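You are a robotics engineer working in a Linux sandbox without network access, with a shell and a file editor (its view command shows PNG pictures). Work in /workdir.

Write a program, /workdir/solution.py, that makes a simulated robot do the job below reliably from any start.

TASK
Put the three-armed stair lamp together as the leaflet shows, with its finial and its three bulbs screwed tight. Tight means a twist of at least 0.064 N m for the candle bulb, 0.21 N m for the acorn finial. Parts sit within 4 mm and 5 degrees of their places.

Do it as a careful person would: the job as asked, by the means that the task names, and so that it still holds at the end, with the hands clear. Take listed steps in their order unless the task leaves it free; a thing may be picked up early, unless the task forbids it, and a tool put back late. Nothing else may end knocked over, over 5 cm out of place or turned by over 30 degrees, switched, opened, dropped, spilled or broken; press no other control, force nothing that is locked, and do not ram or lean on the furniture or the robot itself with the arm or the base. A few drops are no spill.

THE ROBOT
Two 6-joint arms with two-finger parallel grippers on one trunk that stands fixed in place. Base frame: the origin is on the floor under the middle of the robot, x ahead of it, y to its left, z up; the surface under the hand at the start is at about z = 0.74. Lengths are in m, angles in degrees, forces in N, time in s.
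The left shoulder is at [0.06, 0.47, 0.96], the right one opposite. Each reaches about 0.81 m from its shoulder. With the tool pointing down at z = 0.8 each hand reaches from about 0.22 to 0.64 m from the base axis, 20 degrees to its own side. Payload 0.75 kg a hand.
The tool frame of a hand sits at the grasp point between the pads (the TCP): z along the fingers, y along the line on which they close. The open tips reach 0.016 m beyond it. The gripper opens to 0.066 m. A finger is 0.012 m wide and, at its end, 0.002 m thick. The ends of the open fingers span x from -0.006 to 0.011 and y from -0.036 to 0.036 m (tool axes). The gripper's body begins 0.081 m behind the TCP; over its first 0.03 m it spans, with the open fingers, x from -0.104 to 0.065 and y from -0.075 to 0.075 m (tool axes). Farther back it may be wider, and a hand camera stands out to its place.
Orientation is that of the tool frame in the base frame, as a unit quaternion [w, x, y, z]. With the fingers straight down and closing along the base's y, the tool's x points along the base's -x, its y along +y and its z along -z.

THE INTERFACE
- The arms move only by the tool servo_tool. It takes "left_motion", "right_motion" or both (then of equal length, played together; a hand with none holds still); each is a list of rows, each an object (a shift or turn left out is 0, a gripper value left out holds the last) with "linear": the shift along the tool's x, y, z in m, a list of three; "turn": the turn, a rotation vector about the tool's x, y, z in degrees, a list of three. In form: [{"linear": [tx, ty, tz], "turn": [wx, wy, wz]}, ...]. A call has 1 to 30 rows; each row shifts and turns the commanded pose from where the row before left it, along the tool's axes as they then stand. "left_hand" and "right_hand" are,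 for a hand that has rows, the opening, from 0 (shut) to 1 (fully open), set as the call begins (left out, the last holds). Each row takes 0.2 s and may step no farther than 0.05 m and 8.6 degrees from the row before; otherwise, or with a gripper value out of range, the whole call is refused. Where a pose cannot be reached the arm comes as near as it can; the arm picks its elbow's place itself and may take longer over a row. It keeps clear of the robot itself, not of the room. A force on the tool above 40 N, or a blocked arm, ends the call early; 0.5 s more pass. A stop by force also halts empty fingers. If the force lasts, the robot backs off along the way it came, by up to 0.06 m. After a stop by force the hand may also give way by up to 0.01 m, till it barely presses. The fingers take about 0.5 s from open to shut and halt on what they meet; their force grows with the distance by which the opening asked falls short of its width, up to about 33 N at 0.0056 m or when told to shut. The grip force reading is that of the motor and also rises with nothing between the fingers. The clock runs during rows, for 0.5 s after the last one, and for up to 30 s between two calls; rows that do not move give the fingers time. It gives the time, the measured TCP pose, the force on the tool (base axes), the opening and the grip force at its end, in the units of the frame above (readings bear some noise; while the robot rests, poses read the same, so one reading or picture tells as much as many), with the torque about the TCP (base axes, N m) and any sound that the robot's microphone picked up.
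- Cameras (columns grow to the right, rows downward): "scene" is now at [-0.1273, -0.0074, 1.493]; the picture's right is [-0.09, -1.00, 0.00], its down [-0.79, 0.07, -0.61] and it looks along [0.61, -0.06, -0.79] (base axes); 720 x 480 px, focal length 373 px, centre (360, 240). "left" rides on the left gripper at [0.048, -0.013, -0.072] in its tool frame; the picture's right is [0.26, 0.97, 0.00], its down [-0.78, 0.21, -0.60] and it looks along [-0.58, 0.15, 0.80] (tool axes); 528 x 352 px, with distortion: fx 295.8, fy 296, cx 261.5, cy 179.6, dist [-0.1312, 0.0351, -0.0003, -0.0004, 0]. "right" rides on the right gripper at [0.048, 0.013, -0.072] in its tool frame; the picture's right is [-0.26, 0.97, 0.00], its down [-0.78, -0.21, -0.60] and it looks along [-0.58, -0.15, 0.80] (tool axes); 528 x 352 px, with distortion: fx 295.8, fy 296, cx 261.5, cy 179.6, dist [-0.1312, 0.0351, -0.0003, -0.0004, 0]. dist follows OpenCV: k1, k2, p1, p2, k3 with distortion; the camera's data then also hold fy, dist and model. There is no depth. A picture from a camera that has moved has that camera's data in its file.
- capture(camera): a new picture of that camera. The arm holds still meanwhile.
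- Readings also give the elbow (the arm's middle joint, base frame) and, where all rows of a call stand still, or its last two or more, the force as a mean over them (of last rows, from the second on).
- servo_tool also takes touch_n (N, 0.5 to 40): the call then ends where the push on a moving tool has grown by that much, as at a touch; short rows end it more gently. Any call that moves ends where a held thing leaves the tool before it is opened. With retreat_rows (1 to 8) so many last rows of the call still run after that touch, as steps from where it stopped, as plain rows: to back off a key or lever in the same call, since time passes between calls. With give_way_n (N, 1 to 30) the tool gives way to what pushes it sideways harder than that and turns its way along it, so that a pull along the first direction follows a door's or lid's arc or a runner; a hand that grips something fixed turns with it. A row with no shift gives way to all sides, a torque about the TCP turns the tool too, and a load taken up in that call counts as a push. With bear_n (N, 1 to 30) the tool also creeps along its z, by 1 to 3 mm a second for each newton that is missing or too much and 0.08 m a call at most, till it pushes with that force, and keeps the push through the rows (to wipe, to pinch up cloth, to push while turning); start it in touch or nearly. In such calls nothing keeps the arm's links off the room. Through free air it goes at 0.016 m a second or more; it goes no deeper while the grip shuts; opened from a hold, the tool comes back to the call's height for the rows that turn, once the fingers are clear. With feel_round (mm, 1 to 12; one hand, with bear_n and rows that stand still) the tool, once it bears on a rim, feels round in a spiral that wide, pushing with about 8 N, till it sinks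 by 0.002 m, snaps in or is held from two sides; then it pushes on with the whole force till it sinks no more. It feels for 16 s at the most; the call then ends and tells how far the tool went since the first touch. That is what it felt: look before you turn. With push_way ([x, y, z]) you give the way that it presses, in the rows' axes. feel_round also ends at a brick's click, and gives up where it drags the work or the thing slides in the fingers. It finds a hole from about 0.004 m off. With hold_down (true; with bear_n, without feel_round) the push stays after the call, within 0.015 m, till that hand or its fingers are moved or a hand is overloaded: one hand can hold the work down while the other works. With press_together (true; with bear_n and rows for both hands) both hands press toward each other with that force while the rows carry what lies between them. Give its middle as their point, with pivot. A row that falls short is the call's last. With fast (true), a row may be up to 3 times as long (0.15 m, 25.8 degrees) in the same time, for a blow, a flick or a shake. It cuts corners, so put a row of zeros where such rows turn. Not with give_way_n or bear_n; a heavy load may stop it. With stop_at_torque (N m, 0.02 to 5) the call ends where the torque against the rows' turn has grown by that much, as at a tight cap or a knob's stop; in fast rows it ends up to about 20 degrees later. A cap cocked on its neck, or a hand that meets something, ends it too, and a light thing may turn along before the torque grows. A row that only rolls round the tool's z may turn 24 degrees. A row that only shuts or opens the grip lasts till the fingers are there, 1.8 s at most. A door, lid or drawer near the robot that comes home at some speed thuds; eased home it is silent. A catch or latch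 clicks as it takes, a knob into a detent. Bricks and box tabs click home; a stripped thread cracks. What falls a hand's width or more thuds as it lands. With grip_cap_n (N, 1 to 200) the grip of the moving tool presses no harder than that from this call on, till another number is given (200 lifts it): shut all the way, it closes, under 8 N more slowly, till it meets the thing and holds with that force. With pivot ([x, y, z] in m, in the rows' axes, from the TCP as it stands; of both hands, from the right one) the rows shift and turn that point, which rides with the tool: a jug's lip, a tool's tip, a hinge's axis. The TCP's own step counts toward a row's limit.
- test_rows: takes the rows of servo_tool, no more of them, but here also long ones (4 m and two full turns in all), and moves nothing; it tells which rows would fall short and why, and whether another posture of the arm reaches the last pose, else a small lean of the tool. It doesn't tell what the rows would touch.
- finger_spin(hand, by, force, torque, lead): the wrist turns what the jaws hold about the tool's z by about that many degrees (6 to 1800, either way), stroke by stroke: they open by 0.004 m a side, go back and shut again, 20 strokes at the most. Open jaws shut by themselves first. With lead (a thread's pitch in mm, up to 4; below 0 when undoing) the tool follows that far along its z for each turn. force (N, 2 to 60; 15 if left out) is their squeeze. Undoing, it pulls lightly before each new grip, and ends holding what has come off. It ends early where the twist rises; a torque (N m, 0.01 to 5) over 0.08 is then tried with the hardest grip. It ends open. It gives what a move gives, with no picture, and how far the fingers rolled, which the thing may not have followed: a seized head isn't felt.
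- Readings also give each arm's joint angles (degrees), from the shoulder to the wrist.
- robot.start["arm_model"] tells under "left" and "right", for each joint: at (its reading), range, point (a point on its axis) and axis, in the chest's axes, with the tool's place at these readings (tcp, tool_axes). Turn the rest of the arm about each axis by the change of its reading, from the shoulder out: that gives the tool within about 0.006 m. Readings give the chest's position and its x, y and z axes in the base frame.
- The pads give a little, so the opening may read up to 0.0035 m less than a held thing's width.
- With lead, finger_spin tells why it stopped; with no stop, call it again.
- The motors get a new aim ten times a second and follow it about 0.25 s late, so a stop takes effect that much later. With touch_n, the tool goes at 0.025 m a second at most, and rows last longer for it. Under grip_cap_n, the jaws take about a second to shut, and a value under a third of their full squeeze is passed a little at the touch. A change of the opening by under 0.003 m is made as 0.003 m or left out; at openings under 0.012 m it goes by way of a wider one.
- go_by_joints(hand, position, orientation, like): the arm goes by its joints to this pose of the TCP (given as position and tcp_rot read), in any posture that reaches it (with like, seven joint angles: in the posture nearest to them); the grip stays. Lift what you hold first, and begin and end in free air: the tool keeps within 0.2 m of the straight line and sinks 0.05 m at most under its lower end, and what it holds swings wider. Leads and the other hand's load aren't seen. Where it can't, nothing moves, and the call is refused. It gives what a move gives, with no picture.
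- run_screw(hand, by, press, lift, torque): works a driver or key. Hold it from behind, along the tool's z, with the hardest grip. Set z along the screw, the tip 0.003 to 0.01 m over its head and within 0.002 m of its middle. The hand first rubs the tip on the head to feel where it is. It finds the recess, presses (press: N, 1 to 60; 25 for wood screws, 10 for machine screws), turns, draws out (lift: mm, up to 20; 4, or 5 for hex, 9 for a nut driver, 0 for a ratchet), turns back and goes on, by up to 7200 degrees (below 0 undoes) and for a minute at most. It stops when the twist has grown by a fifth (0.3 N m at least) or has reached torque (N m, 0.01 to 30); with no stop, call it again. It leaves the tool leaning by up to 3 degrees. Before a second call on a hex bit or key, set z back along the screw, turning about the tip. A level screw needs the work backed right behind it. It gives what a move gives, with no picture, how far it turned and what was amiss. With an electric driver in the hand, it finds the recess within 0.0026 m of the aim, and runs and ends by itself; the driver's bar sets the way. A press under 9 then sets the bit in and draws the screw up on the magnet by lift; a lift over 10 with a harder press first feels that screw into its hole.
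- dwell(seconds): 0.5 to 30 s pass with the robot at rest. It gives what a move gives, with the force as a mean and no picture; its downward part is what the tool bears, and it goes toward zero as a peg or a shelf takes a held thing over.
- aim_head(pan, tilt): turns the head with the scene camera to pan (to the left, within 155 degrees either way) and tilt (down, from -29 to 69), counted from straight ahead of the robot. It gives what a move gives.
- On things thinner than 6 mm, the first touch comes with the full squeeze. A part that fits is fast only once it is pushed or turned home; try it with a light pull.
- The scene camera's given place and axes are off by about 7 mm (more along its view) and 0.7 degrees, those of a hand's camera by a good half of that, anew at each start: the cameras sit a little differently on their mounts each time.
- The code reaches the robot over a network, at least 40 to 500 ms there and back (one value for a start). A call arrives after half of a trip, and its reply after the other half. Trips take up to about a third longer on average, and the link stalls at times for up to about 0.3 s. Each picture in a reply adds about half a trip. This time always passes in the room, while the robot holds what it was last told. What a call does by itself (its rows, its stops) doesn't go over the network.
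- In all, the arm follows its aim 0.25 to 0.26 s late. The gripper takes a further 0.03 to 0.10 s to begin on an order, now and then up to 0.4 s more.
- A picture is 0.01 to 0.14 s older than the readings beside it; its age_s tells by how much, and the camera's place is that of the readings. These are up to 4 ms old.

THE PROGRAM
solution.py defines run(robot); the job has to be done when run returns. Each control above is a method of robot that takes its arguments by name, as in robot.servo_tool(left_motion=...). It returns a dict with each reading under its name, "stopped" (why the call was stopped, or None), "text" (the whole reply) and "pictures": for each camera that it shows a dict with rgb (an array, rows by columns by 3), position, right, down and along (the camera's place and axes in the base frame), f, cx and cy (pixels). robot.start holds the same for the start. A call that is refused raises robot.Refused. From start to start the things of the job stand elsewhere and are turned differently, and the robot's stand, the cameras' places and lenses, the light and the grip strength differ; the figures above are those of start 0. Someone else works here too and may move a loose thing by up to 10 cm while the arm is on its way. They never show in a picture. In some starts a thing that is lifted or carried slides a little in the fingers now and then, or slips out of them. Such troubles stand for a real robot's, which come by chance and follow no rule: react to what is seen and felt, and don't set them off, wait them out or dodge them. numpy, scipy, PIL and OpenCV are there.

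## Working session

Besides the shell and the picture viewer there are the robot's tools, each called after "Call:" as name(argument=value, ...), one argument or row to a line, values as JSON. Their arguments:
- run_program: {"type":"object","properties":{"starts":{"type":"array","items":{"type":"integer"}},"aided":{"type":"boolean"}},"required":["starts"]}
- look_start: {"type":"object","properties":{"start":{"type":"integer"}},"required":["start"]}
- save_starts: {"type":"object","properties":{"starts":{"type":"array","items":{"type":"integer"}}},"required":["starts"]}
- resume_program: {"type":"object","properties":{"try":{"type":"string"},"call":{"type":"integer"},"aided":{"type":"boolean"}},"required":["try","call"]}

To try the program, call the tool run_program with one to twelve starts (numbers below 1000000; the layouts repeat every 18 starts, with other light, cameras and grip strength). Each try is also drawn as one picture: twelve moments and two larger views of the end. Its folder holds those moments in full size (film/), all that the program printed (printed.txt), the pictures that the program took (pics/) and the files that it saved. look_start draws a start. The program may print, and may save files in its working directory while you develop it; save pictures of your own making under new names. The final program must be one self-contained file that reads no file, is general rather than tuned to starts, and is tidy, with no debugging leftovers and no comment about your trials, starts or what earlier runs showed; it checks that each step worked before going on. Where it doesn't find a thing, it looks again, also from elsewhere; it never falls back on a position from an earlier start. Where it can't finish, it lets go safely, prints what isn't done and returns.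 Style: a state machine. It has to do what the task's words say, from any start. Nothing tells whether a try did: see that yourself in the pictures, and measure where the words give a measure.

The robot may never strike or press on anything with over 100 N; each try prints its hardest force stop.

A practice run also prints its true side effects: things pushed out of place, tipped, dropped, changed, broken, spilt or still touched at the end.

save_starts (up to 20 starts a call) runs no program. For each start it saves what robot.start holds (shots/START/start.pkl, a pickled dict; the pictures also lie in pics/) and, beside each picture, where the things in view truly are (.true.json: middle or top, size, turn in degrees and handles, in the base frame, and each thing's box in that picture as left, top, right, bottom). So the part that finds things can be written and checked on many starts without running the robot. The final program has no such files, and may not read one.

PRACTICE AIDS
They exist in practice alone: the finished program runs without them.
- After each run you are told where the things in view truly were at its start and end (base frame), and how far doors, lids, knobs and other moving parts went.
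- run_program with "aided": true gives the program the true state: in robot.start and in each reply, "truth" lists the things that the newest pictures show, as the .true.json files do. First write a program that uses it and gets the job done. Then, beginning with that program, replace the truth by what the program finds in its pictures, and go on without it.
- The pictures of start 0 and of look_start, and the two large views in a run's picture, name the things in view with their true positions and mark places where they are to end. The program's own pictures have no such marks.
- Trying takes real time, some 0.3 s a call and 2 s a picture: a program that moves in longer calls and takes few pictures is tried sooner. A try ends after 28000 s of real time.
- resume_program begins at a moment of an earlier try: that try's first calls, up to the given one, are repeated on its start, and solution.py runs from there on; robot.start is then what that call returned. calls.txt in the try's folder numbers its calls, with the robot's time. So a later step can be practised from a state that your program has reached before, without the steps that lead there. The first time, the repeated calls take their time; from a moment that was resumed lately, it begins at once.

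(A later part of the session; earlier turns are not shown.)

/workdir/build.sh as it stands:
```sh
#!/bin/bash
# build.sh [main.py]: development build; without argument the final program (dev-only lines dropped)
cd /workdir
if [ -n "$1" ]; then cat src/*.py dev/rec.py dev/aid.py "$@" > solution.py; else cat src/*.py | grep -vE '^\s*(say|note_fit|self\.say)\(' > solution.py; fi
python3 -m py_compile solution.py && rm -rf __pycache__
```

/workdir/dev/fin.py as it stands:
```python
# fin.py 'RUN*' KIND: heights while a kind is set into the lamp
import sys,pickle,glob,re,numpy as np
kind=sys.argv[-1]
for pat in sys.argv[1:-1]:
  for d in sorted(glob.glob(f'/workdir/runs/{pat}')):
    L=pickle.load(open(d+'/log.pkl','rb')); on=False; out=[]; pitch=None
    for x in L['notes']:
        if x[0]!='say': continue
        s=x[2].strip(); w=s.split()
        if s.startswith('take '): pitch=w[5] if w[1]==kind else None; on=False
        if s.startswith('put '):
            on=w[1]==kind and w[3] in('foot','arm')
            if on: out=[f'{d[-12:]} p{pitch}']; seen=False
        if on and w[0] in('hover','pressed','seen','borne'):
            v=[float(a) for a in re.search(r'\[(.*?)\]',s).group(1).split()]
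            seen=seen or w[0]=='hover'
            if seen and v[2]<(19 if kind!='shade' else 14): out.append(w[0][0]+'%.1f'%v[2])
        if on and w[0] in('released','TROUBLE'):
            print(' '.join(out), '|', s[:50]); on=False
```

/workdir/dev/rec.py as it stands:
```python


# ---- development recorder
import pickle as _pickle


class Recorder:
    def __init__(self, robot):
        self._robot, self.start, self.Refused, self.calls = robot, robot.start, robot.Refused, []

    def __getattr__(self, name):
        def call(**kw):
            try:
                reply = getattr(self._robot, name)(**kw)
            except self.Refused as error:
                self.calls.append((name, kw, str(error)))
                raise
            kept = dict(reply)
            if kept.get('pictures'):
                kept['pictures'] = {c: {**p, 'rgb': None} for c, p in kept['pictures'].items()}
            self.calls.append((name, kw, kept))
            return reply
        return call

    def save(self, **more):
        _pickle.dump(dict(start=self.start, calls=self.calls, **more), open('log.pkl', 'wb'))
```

```bash
cd /workdir; sed -n 50,171p src/f_belief.py; sed -n 215,348p src/h_world.py
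```

```text
class Body:
    """Something with an uncertain pose on a parent: a hand, another body, or None for the room."""

    def __init__(self, belief, local, parent=None):
        self.belief, self.slot = belief, belief.enrol(self)
        self.local, self.parent = local, parent

    @property
    def T(self):
        return self.local if self.parent is None else self.parent.T @ self.local

    def jacobian(self):
        """Its small step in the base frame, per entry of the belief."""
        J = np.zeros((6, Belief.SIZE)) if self.parent is None else self.parent.jacobian()
        J[:, self.slot] += adjoint(self.T)
        return J

    def against(self, other):
        """Its small step in its own frame as seen from another, per entry of the belief."""
        return adjoint(inv(self.T)) @ (self.jacobian() - (0 if other is None else other.jacobian()))

    def correct(self, step):
        self.local = self.local @ twist(step)

    def covariance(self, degrees, millimetres, frame):
        """The covariance, in its own frame, of turns and shifts of these sizes along a frame's axes."""
        root = adjoint(inv(self.T) @ frame) * np.r_[np.ones(3) * degrees * DEG, np.ones(3) * millimetres * MM]
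        return root @ root.T

    def loosen(self, degrees, millimetres, frame):
        self.belief.P[self.slot, self.slot] += self.covariance(degrees, millimetres, frame)

    def put(self, local, parent=None):
        """Sets the pose anew, as certain and unrelated to all else."""
        self.local, self.parent = local, parent
        self.belief.fade(self.slot, 0)

    def pass_to(self, parent):
        """Changes the parent; the pose and what is known about it stay."""
        J, P, T = self.against(parent), self.belief.P, self.T
        P[self.slot] = J @ P
        P[:, self.slot] = P @ J.T
        self.local, self.parent = T if parent is None else inv(parent.T) @ T, parent

    def pull(self, goal, degrees, millimetres, frame, other=None):
        """Takes in that it lies at the goal pose, this closely along a frame's axes, as seen from another."""
        error = np.r_[np.ones(3) * degrees * DEG, np.ones(3) * millimetres * MM]
        H = adjoint(inv(frame) @ self.T) @ self.against(other)
        self.belief.update(H, untwist(inv(frame) @ goal @ inv(self.T) @ frame), np.diag(error ** 2))


class Thing(Body):
    """A part of the lamp, a holder or the leaflet."""

    def __init__(self, belief, kind):
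        super().__init__(belief, np.eye(4))
        self.kind, self.shape = kind, kind.shape
        self.known = self.checked = self.done = False
        self.misses = self.troubles = self.turns = 0
        self.seat = self.grip = None

    @property
    def place(self):
        return Place(self.local, self.parent, self.seat.depth if self.seat else 0.0, gate=0.0)

    @property
    def in_lamp(self):
        return self.known and self.seat is not None and self.seat.in_lamp

    @property
    def is_loose(self):
        return self.kind.is_part and self.kind.name != 'foot' and not self.in_lamp

    @property
    def may_lie_otherwise(self):
        """Whether it is a small part on the table, whose ends and rests look alike from some sides."""
        return self.seat is None and self.kind.name in ('finial', 'column', 'bulb')

    @property
    def doubtful(self):
        """Whether it needs a close look: a part that has had none, or a thing that pictures keep missing."""
        return (self.kind.is_part and not self.checked) or (self.misses >= 3 and not self.in_lamp)

    @property
    def spins_idly(self):
        """Whether a screwed part has been given far more turns than its thread has."""
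        return (self.turns - 2.5) * self.kind.lead * MM > 1.5 * self.kind.thread

    @property
    def held_firmly(self):
        """Whether it is a lamp arm held by the flats of its block, where it can sink but not turn."""
        return self.grip is not None and self.grip[0] < -60 * MM

    def take_seat(self, off=np.eye(4)):
        """Takes it that the thing stands in its seat, or just this far off it."""
        self.put(self.seat.local @ off, self.seat.parent)
        self.loosen(0.5, 0.5, self.T)

    def plays(self):
        """Covariances of ever larger moves that it may have made unnoticed."""
        if self.held_firmly:
            return [self.covariance(0, size * UP, self.T) for size in (0.5, 2, 5)]
        if self.grip is not None:
            frame = pose(self.parent.T[:3, :3], apply(self.T, self.grip))
            return [self.covariance(size * np.array([0.4, 1, 0.4]), size * np.array([0.4, 0.1, 0.4]), frame)
                    for size in (2, 6, 15)]
        if self.kind.name in ('foot', 'arm holder', 'bulb holder'):
            return [self.covariance(1.5 * size * UP, size * (1 - UP), self.level_frame) for size in (1, 4)]
        if self.done:
            swings = [self.covariance(size * UP, 0, self.parent.T) for size in (2, 5) if self.kind.name == 'arm']
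            return [self.covariance(0.5, 0.5, self.level_frame) + swing for swing in [0] + swings]
        return [self.covariance(degrees, millimetres, self.level_frame)
                for degrees, millimetres in ((1, 1), (np.array([3, 3, 6]), 4))]

    @property
    def middle(self):
        return apply(self.T, self.shape.centre)

    @property
    def level_frame(self):
        return shift(*self.middle)

    def other(self, hand):
        return self.hands[1 - self.hands.index(hand)]

    # -- travelling

    @property
    def safe_level(self):
        """The height to keep above: while the place of a part is in doubt, it may stand anywhere."""
        return TABLE_Z + 65 * MM * any(thing.kind.is_part and not thing.checked for thing in self.things)

    def room_at(self, hand, q):
        """How far the hand and its load stay from all else."""
        obstacles = self.obstacles(but=[hand.load])
        room = self.clearance(hand, q, hand.opening, obstacles, floor=self.safe_level)
        if hand.load:
            room = np.minimum(room, self.load_clearance(hand.load, hand.frames(q)[-1] @ hand.load.local, obstacles))
        return room

    def route(self, hand, goal, margin):
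        """Postures that lead to the goal by straight moves of the joints, clear of everything and as low as may be.

        A load keeps in from the table's edge, as far as the two ends of its way allow.
        """
        def inside(q):
            return self.on_table(apply(hand.frames(q)[-1] @ hand.load.local, hand.load.shape.centre[None])[:, 0, :2])

        def room_at(q):
            room = self.room_at(hand, q)
            return np.minimum(room, margin + 0.3 * (inside(q) - rim)) if hand.load else room

        def between(a, b):
            return np.linspace(a, b, 2 + int(np.abs((b - a) * (0.6, 0.6, 0.5, 0.25, 0.25, 0.12)).sum() / (12 * MM)))

        def free(a, b):
            q = between(a, b)
            tips = hand.frames(q)[-1][:, :3, 3]
            away = np.linalg.norm(tips[:, None] - tips[[0, -1]], axis=2)
            need = np.minimum(margin, (room_at(q[[0, -1]]) - 3 * MM + 0.2 * away).min(1))
            return all((room_at(q[k::3]) >= need[k::3]).all() for k in range(min(3, len(q))))

        def raised(q, height):
            for inward in (0, 0.3, 0.7):
                T = hand.frames(q)[-1]
                back = unit((shoulder(hand.side) - T[:3, 3]) * (1, 1, 0))
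                higher = hand.posture_near(moved(T, height * (UP + inward * back)), q)
                if within_limits(higher):
                    return higher
            return q

        def exits(q):
            """The posture itself and those straight above it that can be reached from it, by height."""
            found, least = {0: q}, min(room_at(q[None])[0], margin) - 3 * MM
            for height in (0.03, 0.06, 0.1, 0.15, 0.22):
                room = room_at(between(q, raised(q, height)))
                if room.min() >= least and room[-1] > margin / 2:
                    found[height] = raised(q, height)
            return found

        rim = min(margin / 0.3, *inside(np.array([hand.q, goal])) - 10 * MM) if hand.load else 0
        if free(hand.q, goal):
            return [goal]
        ups, downs = exits(hand.q), exits(goal)
        for up, down in sorted(((up, down) for up in ups for down in downs), key=lambda pair: sum(pair) + max(pair)):
            a, b = ups[up], downs[down]
            over = raised((a + b) / 2, 0.06)
            for stops in [[a, b]] + [[a, over, b]] * bool(room_at(over[None])[0] > margin):
                if all(free(p, q) for p, q in zip(stops, stops[1:])):
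                    return stops[not up:] + [goal] * bool(down)
        trees = [[[hand.q] * bool(up) + [a] for up, a in ups.items()],
                 [[goal] * bool(down) + [b] for down, b in downs.items()]]
        for _ in range(150):
            base = raised(hand.q + self.rng.uniform() * (goal - hand.q), self.rng.uniform(0.02, 0.25))
            q = np.clip(base + self.rng.normal(0, (12, 8, 8, 12, 12, 30)) * DEG, JOINT_LOW, JOINT_HIGH)
            if room_at(q[None])[0] < margin:
                continue
            joined = []
            for tree in trees:
                nearest = sorted(tree, key=lambda branch: norm(branch[-1] - q))[:2]
                joined.append(next((branch + [q] for branch in nearest if free(branch[-1], q)), None))
                tree += [joined[-1]] if joined[-1] else []
            if all(joined):
                return joined[0][1:] + joined[1][-2::-1]
        return None

    def travel(self, hand, goal):
        """Takes a hand through free air to a posture."""
        stops = self.route(hand, goal, 22 * MM) or self.route(hand, goal, 10 * MM)
        if stops is None:
            raise Trouble(f'no free way for the {hand.name} hand')
        for before, stop in zip([hand.q] + stops, stops):
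            legs = int(np.ceil(np.abs((stop - before) * (1, 1, 1, 0.5, 0.7, 0.3)).max() / (40 * DEG)))
            for leg in range(1, legs + 1):
                q = before + (stop - before) * leg / legs
                if leg == legs or abs(q[4]) > 8 * DEG:
                    hand.jump(q)

    def park(self, hand):
        """Takes a hand out of the other's way and out of the head's view."""
        if np.abs(hand.q - PARKED).max() > 8 * DEG:
            self.travel(hand, PARKED)

    def viewpoints(self, hand, point, but=()):
        """Postures from which a hand's camera has a point in view between its fingers, as (cost, hand, posture)."""
        yaw, pitch, distance = np.meshgrid(np.arange(0, 360, 22.5) * DEG, np.array([-15, 0, 15, 30, 45]) * DEG,
                                           (0.19, 0.24, 0.3))
        tools, distance = tool_facing(yaw.ravel(), pitch.ravel()), distance.ravel()
        cameras = tools @ hand.camera.local
        sight = cameras[:, :3, :3] @ unit((0.03 * hand.side, -0.17, 1))
        eyes = point - distance[:, None] * sight
        tools[:, :3, 3] = eyes - cameras[:, :3, 3]
        q = hand.postures(tools)[:, 0]
        cost = 0.3 * strain(q) + 25 * distance + (np.arccos(-sight[:, 2]) / (15 * DEG) - 2.2) ** 2
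        cost += 0.2 * np.abs(q - hand.q).sum(1)
        live = np.flatnonzero(np.isfinite(cost))
        room = self.clearance(hand, q[live], FULL_OPENING, self.obstacles(), others=False, floor=self.safe_level)
        live = live[room > 25 * MM]
        for shape, T in self.obstacles(but):
            into = inv(T)
            cost[live] += 5 * shape.blocks(np.tile(apply(into, point), (len(live), 1)), apply(into, eyes[live]), 0.01)
        return [(cost[k], hand, q[k]) for k in live]

    def go_and_see(self, point, but=(), vary=0):
        """Takes the camera that is best placed for it to a view of a point; gives its hand, or None."""
        views = [view for hand in self.hands for view in self.viewpoints(hand, point, but)]
        views.sort(key=lambda view: view[0] + self.rng.uniform(0, 2 * min(vary, 3)))
        for _, hand, q in views[:4]:
            self.park(self.other(hand))
            if self.route(hand, q, 22 * MM):
                self.travel(hand, q)
                if hand.opening < FULL_OPENING - 4 * MM:
                    hand.set_opening(FULL_OPENING)
                return hand
        return None
```

```bash
cd /workdir; python3 dev/ent3.py '031*' '034*' '036*' '037*' | grep -E "shade|cover|column"; for r in runs/03[1467]*; do python3 dev/brief.py $(basename $r) | grep '!!' ; done | sed 's/.*!! *//' | cut -c1-60 | sort | uniq -c | sort -rn | head -30
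```

```text
('column', -37.5) 2 hovers [1, 0, 0, 0, 0, 0, 0, 1] rubs 4.5 tilt mean 3.0 max 5
('column', -30.0) 3 hovers [1, 0, 1, 0, 1] rubs 4.0 tilt mean 2.3 max 5
('column', -7.5) 1 hovers [1] rubs 1.0 tilt mean 0.0 max 0
('column', 0.0) 26 hovers [25, 1] rubs 0.8 tilt mean 0.3 max 1
('column', 22.5) 1 hovers [1] rubs 1.0 tilt mean 0.0 max 0
('column', 37.5) 2 hovers [2] rubs 3.0 tilt mean 1.5 max 3
('cover', -15.0) 9 hovers [9] rubs 1.0 tilt mean 0.0 max 0
('cover', -7.5) 2 hovers [2] rubs 3.0 tilt mean 0.0 max 0
('cover', 0.0) 7 hovers [7] rubs 0.7 tilt mean 0.1 max 1
('cover', 7.5) 1 hovers [1] rubs 2.0 tilt mean 1.0 max 1
('cover', 22.5) 6 hovers [6] rubs 1.3 tilt mean 0.2 max 1
('cover', 30.0) 8 hovers [8] rubs 1.5 tilt mean 0.2 max 1
('cover', 37.5) 1 hovers [1] rubs 8.0 tilt mean 1.0 max 1
('shade', -60.0) 1 hovers [1] rubs 0.0 tilt mean 1.0 max 1
('shade', -52.5) 6 hovers [5, 1] rubs 0.5 tilt mean 1.2 max 2
('shade', -45.0) 22 hovers [16, 4, 2] rubs 1.0 tilt mean 1.2 max 13
('shade', -37.5) 13 hovers [8, 3, 1, 1] rubs 1.4 tilt mean 0.8 max 1
('shade', -30.0) 20 hovers [15, 5] rubs 0.9 tilt mean 0.8 max 2
('shade', -22.5) 17 hovers [15, 1, 0, 1] rubs 0.7 tilt mean 0.8 max 2
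('shade', -15.0) 7 hovers [5, 1, 0, 1] rubs 1.3 tilt mean 1.1 max 2
('shade', -7.5) 2 hovers [2] rubs 1.0 tilt mean 0.0 max 0
('shade', 0.0) 4 hovers [4] rubs 0.5 tilt mean 1.0 max 1
('shade', 7.5) 10 hovers [6, 2, 0, 2] rubs 1.4 tilt mean 0.7 max 1
('shade', 30.0) 2 hovers [2] rubs 0.5 tilt mean 0.5 max 1
      2 247 the fingers did not close on the arm as they should
      1 997 the right arm did not get where it was sent: stopped (ri
      1 991 the shade does not seem to sit in its place
      1 988 the shade does not seem to sit in its place
      1 977 the shade does not show in the fingers as it should ->ar
      1 96 the left arm did not get where it was sent: stopped (left
      1 932 the right hand was stopped: stopped in row 7 (right hand
      1 915 the shade does not seem to sit in its place
      1 887 the right hand has run into something [survey 888]
      1 886 the shade does not seem to sit in its place
      1 828 the shade is not where it was
      1 804 the right hand has run into something
      1 660 the column does not find its way in ->foot(342,151) c0.7
      1 642 the finial does not find its way in ->None(480,-226) c1.
      1 62 the bulb is not where it was
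      1 61 the shade is not where it was
      1 61 the fingers did not close on the finial as they should
      1 59 the cover is not where it was
      1 585 the bulb is not where it was
      1 574 the right hand was stopped: stopped in row 5 (right hand
      1 567 the column does not find its way in ->None(510,10) c1.27
      1 551 the arm does not find its way in ->foot(350,34) c4.78 re
      1 526 the finial does not find its way in ->foot(378,159) c3.1
      1 503 the arm cannot be set down as it is held ->None(495,120)
      1 476 the finial is not where it was
      1 455 the cover does not seem to sit in its place
      1 442 the left hand was stopped: stopped in row 6 (left hand):
      1 438 the finial lies otherwise than it seemed
      1 438 the cover does not seem to sit in its place
      1 435 the arm is nowhere to be seen
```

```bash
cd /workdir; cat exp/main.py; (python3 dev/stress.py 0 20 > tmp/s0.txt 2>&1 & python3 dev/stress.py 100 20 > tmp/s1.txt 2>&1; wait); tail -n 22 tmp/s0.txt | cut -c1-150; tail -n 22 tmp/s1.txt | cut -c1-150
```

```text
_choose = Assembly.choose_job


def choose_job(self):
    if not any(t.doubtful or not t.known for t in self.parts):
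        checkpoint(self, self.world)
    return _choose(self)


Assembly.choose_job = choose_job
Assembly.MOST_SETBACKS = 14


def main(robot):
    job = restore(robot) if RESUME else Assembly(robot)
    job.run(job.choose_job if RESUME else job.get_ready)


def run(robot):
    dev_run(robot, main)
0 ok 16 0 0
1 ok 16 0 0
2 ok 18 0 0
3 ok 16 0 0
4 ok 15 0 0
5 ok 18 1 0
6 ok 17 0 0
7 ok 22 2 0
8 ok 17 0 0
9 ok 14 0 0
10 ok 19 1 1
11 ok 18 1 1
12 ok 18 1 0
13 ok 18 0 0
14 ok 16 0 0
15 ok 18 0 0
16 ok 16 0 0
17 ok 18 0 0
18 ok 16 0 0
19 ok 15 0 0
100 ok 15 0 0
101 [] colr30:0+0>(58,-8) covl0:0+0>(32,41) bulr68:1+1>(29,-32) arml-30:1+0>(63,23) ROOM RAKE bulb [ 453. -125.  754.] right 0.066 ROOM RAKE bulb [ 74
102 ok 19 1 0
103 ok 17 0 0
104 ok 18 1 1
105 ok 17 0 0
106 ok 18 0 0
107 ok 17 0 0
108 ok 15 0 0
109 ok 15 0 0
110 ok 18 0 0
111 ok 16 0 0
112 ok 15 0 0
113 ok 18 0 0
114 ok 20 0 0
115 ok 22 2 0
116 ok 17 0 0
117 ok 14 0 0
118 ok 17 0 0
119 ok 19 1 1
```

```bash
cd /workdir; grep '^101' tmp/s1.txt | cut -c1-1500; cat dev/stress.py; cat dev/virt.py
```

```text
101 [] colr30:0+0>(58,-8) covl0:0+0>(32,41) bulr68:1+1>(29,-32) arml-30:1+0>(63,23) ROOM RAKE bulb [ 453. -125.  754.] right 0.066 ROOM RAKE bulb [ 740. -257.  754.] right 0.066 fool-30:0+0>(38,13) arml25:1+1 arml25n:5+3 arml-38:0+0>(43,55) arml-25n:4+7 covl-15:0+0 colr38:1+3 finr75:1+3 bulr45:2+3 bulr-38:3+1 bulr90:2+1>(34,4) bull-68:2+2 shal-22:0+0 shar-30:0+1 shar-30:0+1 50s
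# stress.py FIRST COUNT: virtual plans on jittered layouts with one part moved; prints only the awkward ones
src=open('/workdir/dev/virt.py').read().split("if __name__")[0]
src=src.replace("def play(n):\n    job=world_of(n)","def play(n):\n    job=jitter(world_of(n%18),n)")
src=src.replace("    print(n,' '.join(out)","    left=[t.kind.name for t in job.parts if t is not job.foot and not t.done]; txt=' '.join(out)\n    if not(left or '!!' in txt or txt.count('RAKE')>1 or len(out)>27): return print(n,'ok',len(out),txt.count('ROOM'),txt.count('RAKE'),flush=True)\n    print(n,left,' '.join(out)")
src=src.replace("range(45)","range(70)")
exec(src)
def jitter(job,n):
    w=job.world; rng=np.random.default_rng(n)
    for t in w.things:
        if t.parent is None: t.put(moved(turned(t.T,rng.normal(0,1.5)*DEG*UP,t.middle),rng.normal(0,2,3)*MM*(1-UP)))
    loose=[t for t in job.parts if t.seat is None]
    for t in rng.choice(loose,2,replace=False):
        for _ in range(30):
            a=rng.uniform(0,7); T=moved(turned(t.T,rng.uniform(-.5,.5)*UP,t.middle),rng.uniform(.04,.1)*np.array([np.cos(a),np.sin(a),0]))
            c=apply(T,t.shape.centre)
            if w.on_table(c[:2])>0.05 and min(norm((c-shoulder(s))[:2]) for s in(1,-1))<0.66 and w.load_clearance(t,moved(T,8*MM*UP)[None],w.obstacles(but=[t]))[0]>6*MM: t.put(T); break
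    return job
for n in range(int(sys.argv[1]),int(sys.argv[1])+int(sys.argv[2])): play(n)
# virt.py N...: plans a whole job on a saved start by teleporting things (no simulator)
exec(open('/workdir/dev/off.py').read())
import json,os
catalogue=lambda: KINDS
_say=say
def say(*a): pass
def world_of(n):
    class R:
        class Refused(Exception): pass
        start=pickle.load(open(f'/workdir/shots/{n}/start.pkl','rb'))
        def capture(s,camera): return dict(pictures={camera:s.start['pictures'][camera]})
    job=Assembly(R()); w=job.world
    v=w.picture(); w.mask_robot(v); w.find_table(v)
    cache=f'/workdir/tmp/lay_{n}.pkl'
    if not os.path.exists(cache):
        tr=json.load(open(f'/workdir/shots/{n}/pics/000_scene.true.json')); tr=tr['things'] if isinstance(tr,dict) else tr
        s=Search(w,v); out=[]
        for t in w.things:
            x=next((x for x in tr if NAMES.get(x['name'])==t.kind.name),None)
            if x is None: out.append(None); continue
            tr.remove(x); c=np.array(x['centre']); k=t.kind.name; yaw=x['yaw']*DEG+(np.pi/2 if k in('foot','leaflet') else 0)
            T=rz(yaw)@(t.kind.rests[0] if k!='arm' else ry(x['tilt']*DEG*(x['tilt']<5)))
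            if x['tilt']>20:
                q,fit=s.best(t,c,0.03 if k!='arm' else 0.07)
                if q>0.3 and (k!='arm' or abs(lean(fit.T)/DEG-x['tilt'])<15): T=fit.T if k=='arm' else rz(heading(fit.T[:3,2])-heading(t.kind.rests[0][:3,2]))@t.kind.rests[0]
                elif k=='arm': T=rz(yaw)@rx(x['tilt']*DEG); print('guess arm')
                else: print('guess',k)
            P=t.shape.point; mid=(P.min(0)+P.max(0))/2
            T=moved(T,c-apply(T,mid))
            if k!='arm': T=moved(T,(TABLE_Z-apply(T,P)[:,2].min())*UP)
            out.append(T); t.put(T); t.known=True; s.explain(t)
        pickle.dump(out,open(cache,'wb'))
    for t,T in zip(w.things,pickle.load(open(cache,'rb'))):
        t.known=t.checked=T is not None
        if t.known: t.put(T)
    for t in job.parts:
        if t.known: find_seat(w,t)
    for h in w.hands: h.q=PARKED.copy()
    job.parts=[t for t in job.parts if t.known]
    w.things=[t for t in w.things if t.known]
    return job
def play(n):
    job=world_of(n); w=job.world; out=[]; t0=time.time()
    for _ in range(45):
        try:
            st=job.choose_job()
            if st==job.make_room: out.append('ROOM'); st=st()
            if st==job.rake:
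                t=job.thing
                r=Rake(w,t); out.append(f'RAKE {t.kind.name} {(t.middle*1000).round()} {r.hand.name} {r.opening}'); t.put(moved(t.T,r.move)); t.troubles+=1; continue
        except Trouble as e:
            out.append(f'\n  !!{e} {(job.thing.middle*1000).round()} z-head {heading(job.thing.T[:3,2])/DEG:.0f}'); t=job.thing; t.checked=True
            g=job.goals(t)
            if not g: break
            t.put(g[0].local,g[0].parent); find_seat(w,t); continue
        t=job.thing
        if st==job.fasten:
            try:
                if t.kind.torque or t.kind.name=='arm': (Screwing if t.kind.torque else Pushing)(w,t)
            except Trouble as e: out.append(f'!!{e}')
            t.done=True
        elif st==job.take:
            m=job.move; p=m.target.place; k=t.kind
            s=f"{k.name[:3]}{m.hand.name[0]}{k.pitch[m.grasp]/DEG:.0f}{'n'*int(k.leeway[m.grasp]<.008)}:{m.source.cost[m.grasp]:.0f}+{m.cost-m.source.cost[m.grasp]:.0f}"
            if not p.in_lamp: s+=f'>({p.T[0,3]*100:.0f},{p.T[1,3]*100:.0f})' if p.parent is None else '>H'
            out.append(s); t.put(p.local,p.parent); find_seat(w,t)
        else: break
    print(n,' '.join(out),f'{time.time()-t0:.0f}s',flush=True)
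if __name__=='__main__':
    for n in map(int,sys.argv[1:]): play(n)
```

```bash
cd /workdir; ./build.sh exp/main.py; rm -rf src_bak_ctx17; cp -r src src_bak_ctx17; du -sh runs; df -h /workdir | tail -1
```

```text
26G	runs
/dev/vda        252G   28G   54G  34% /
```

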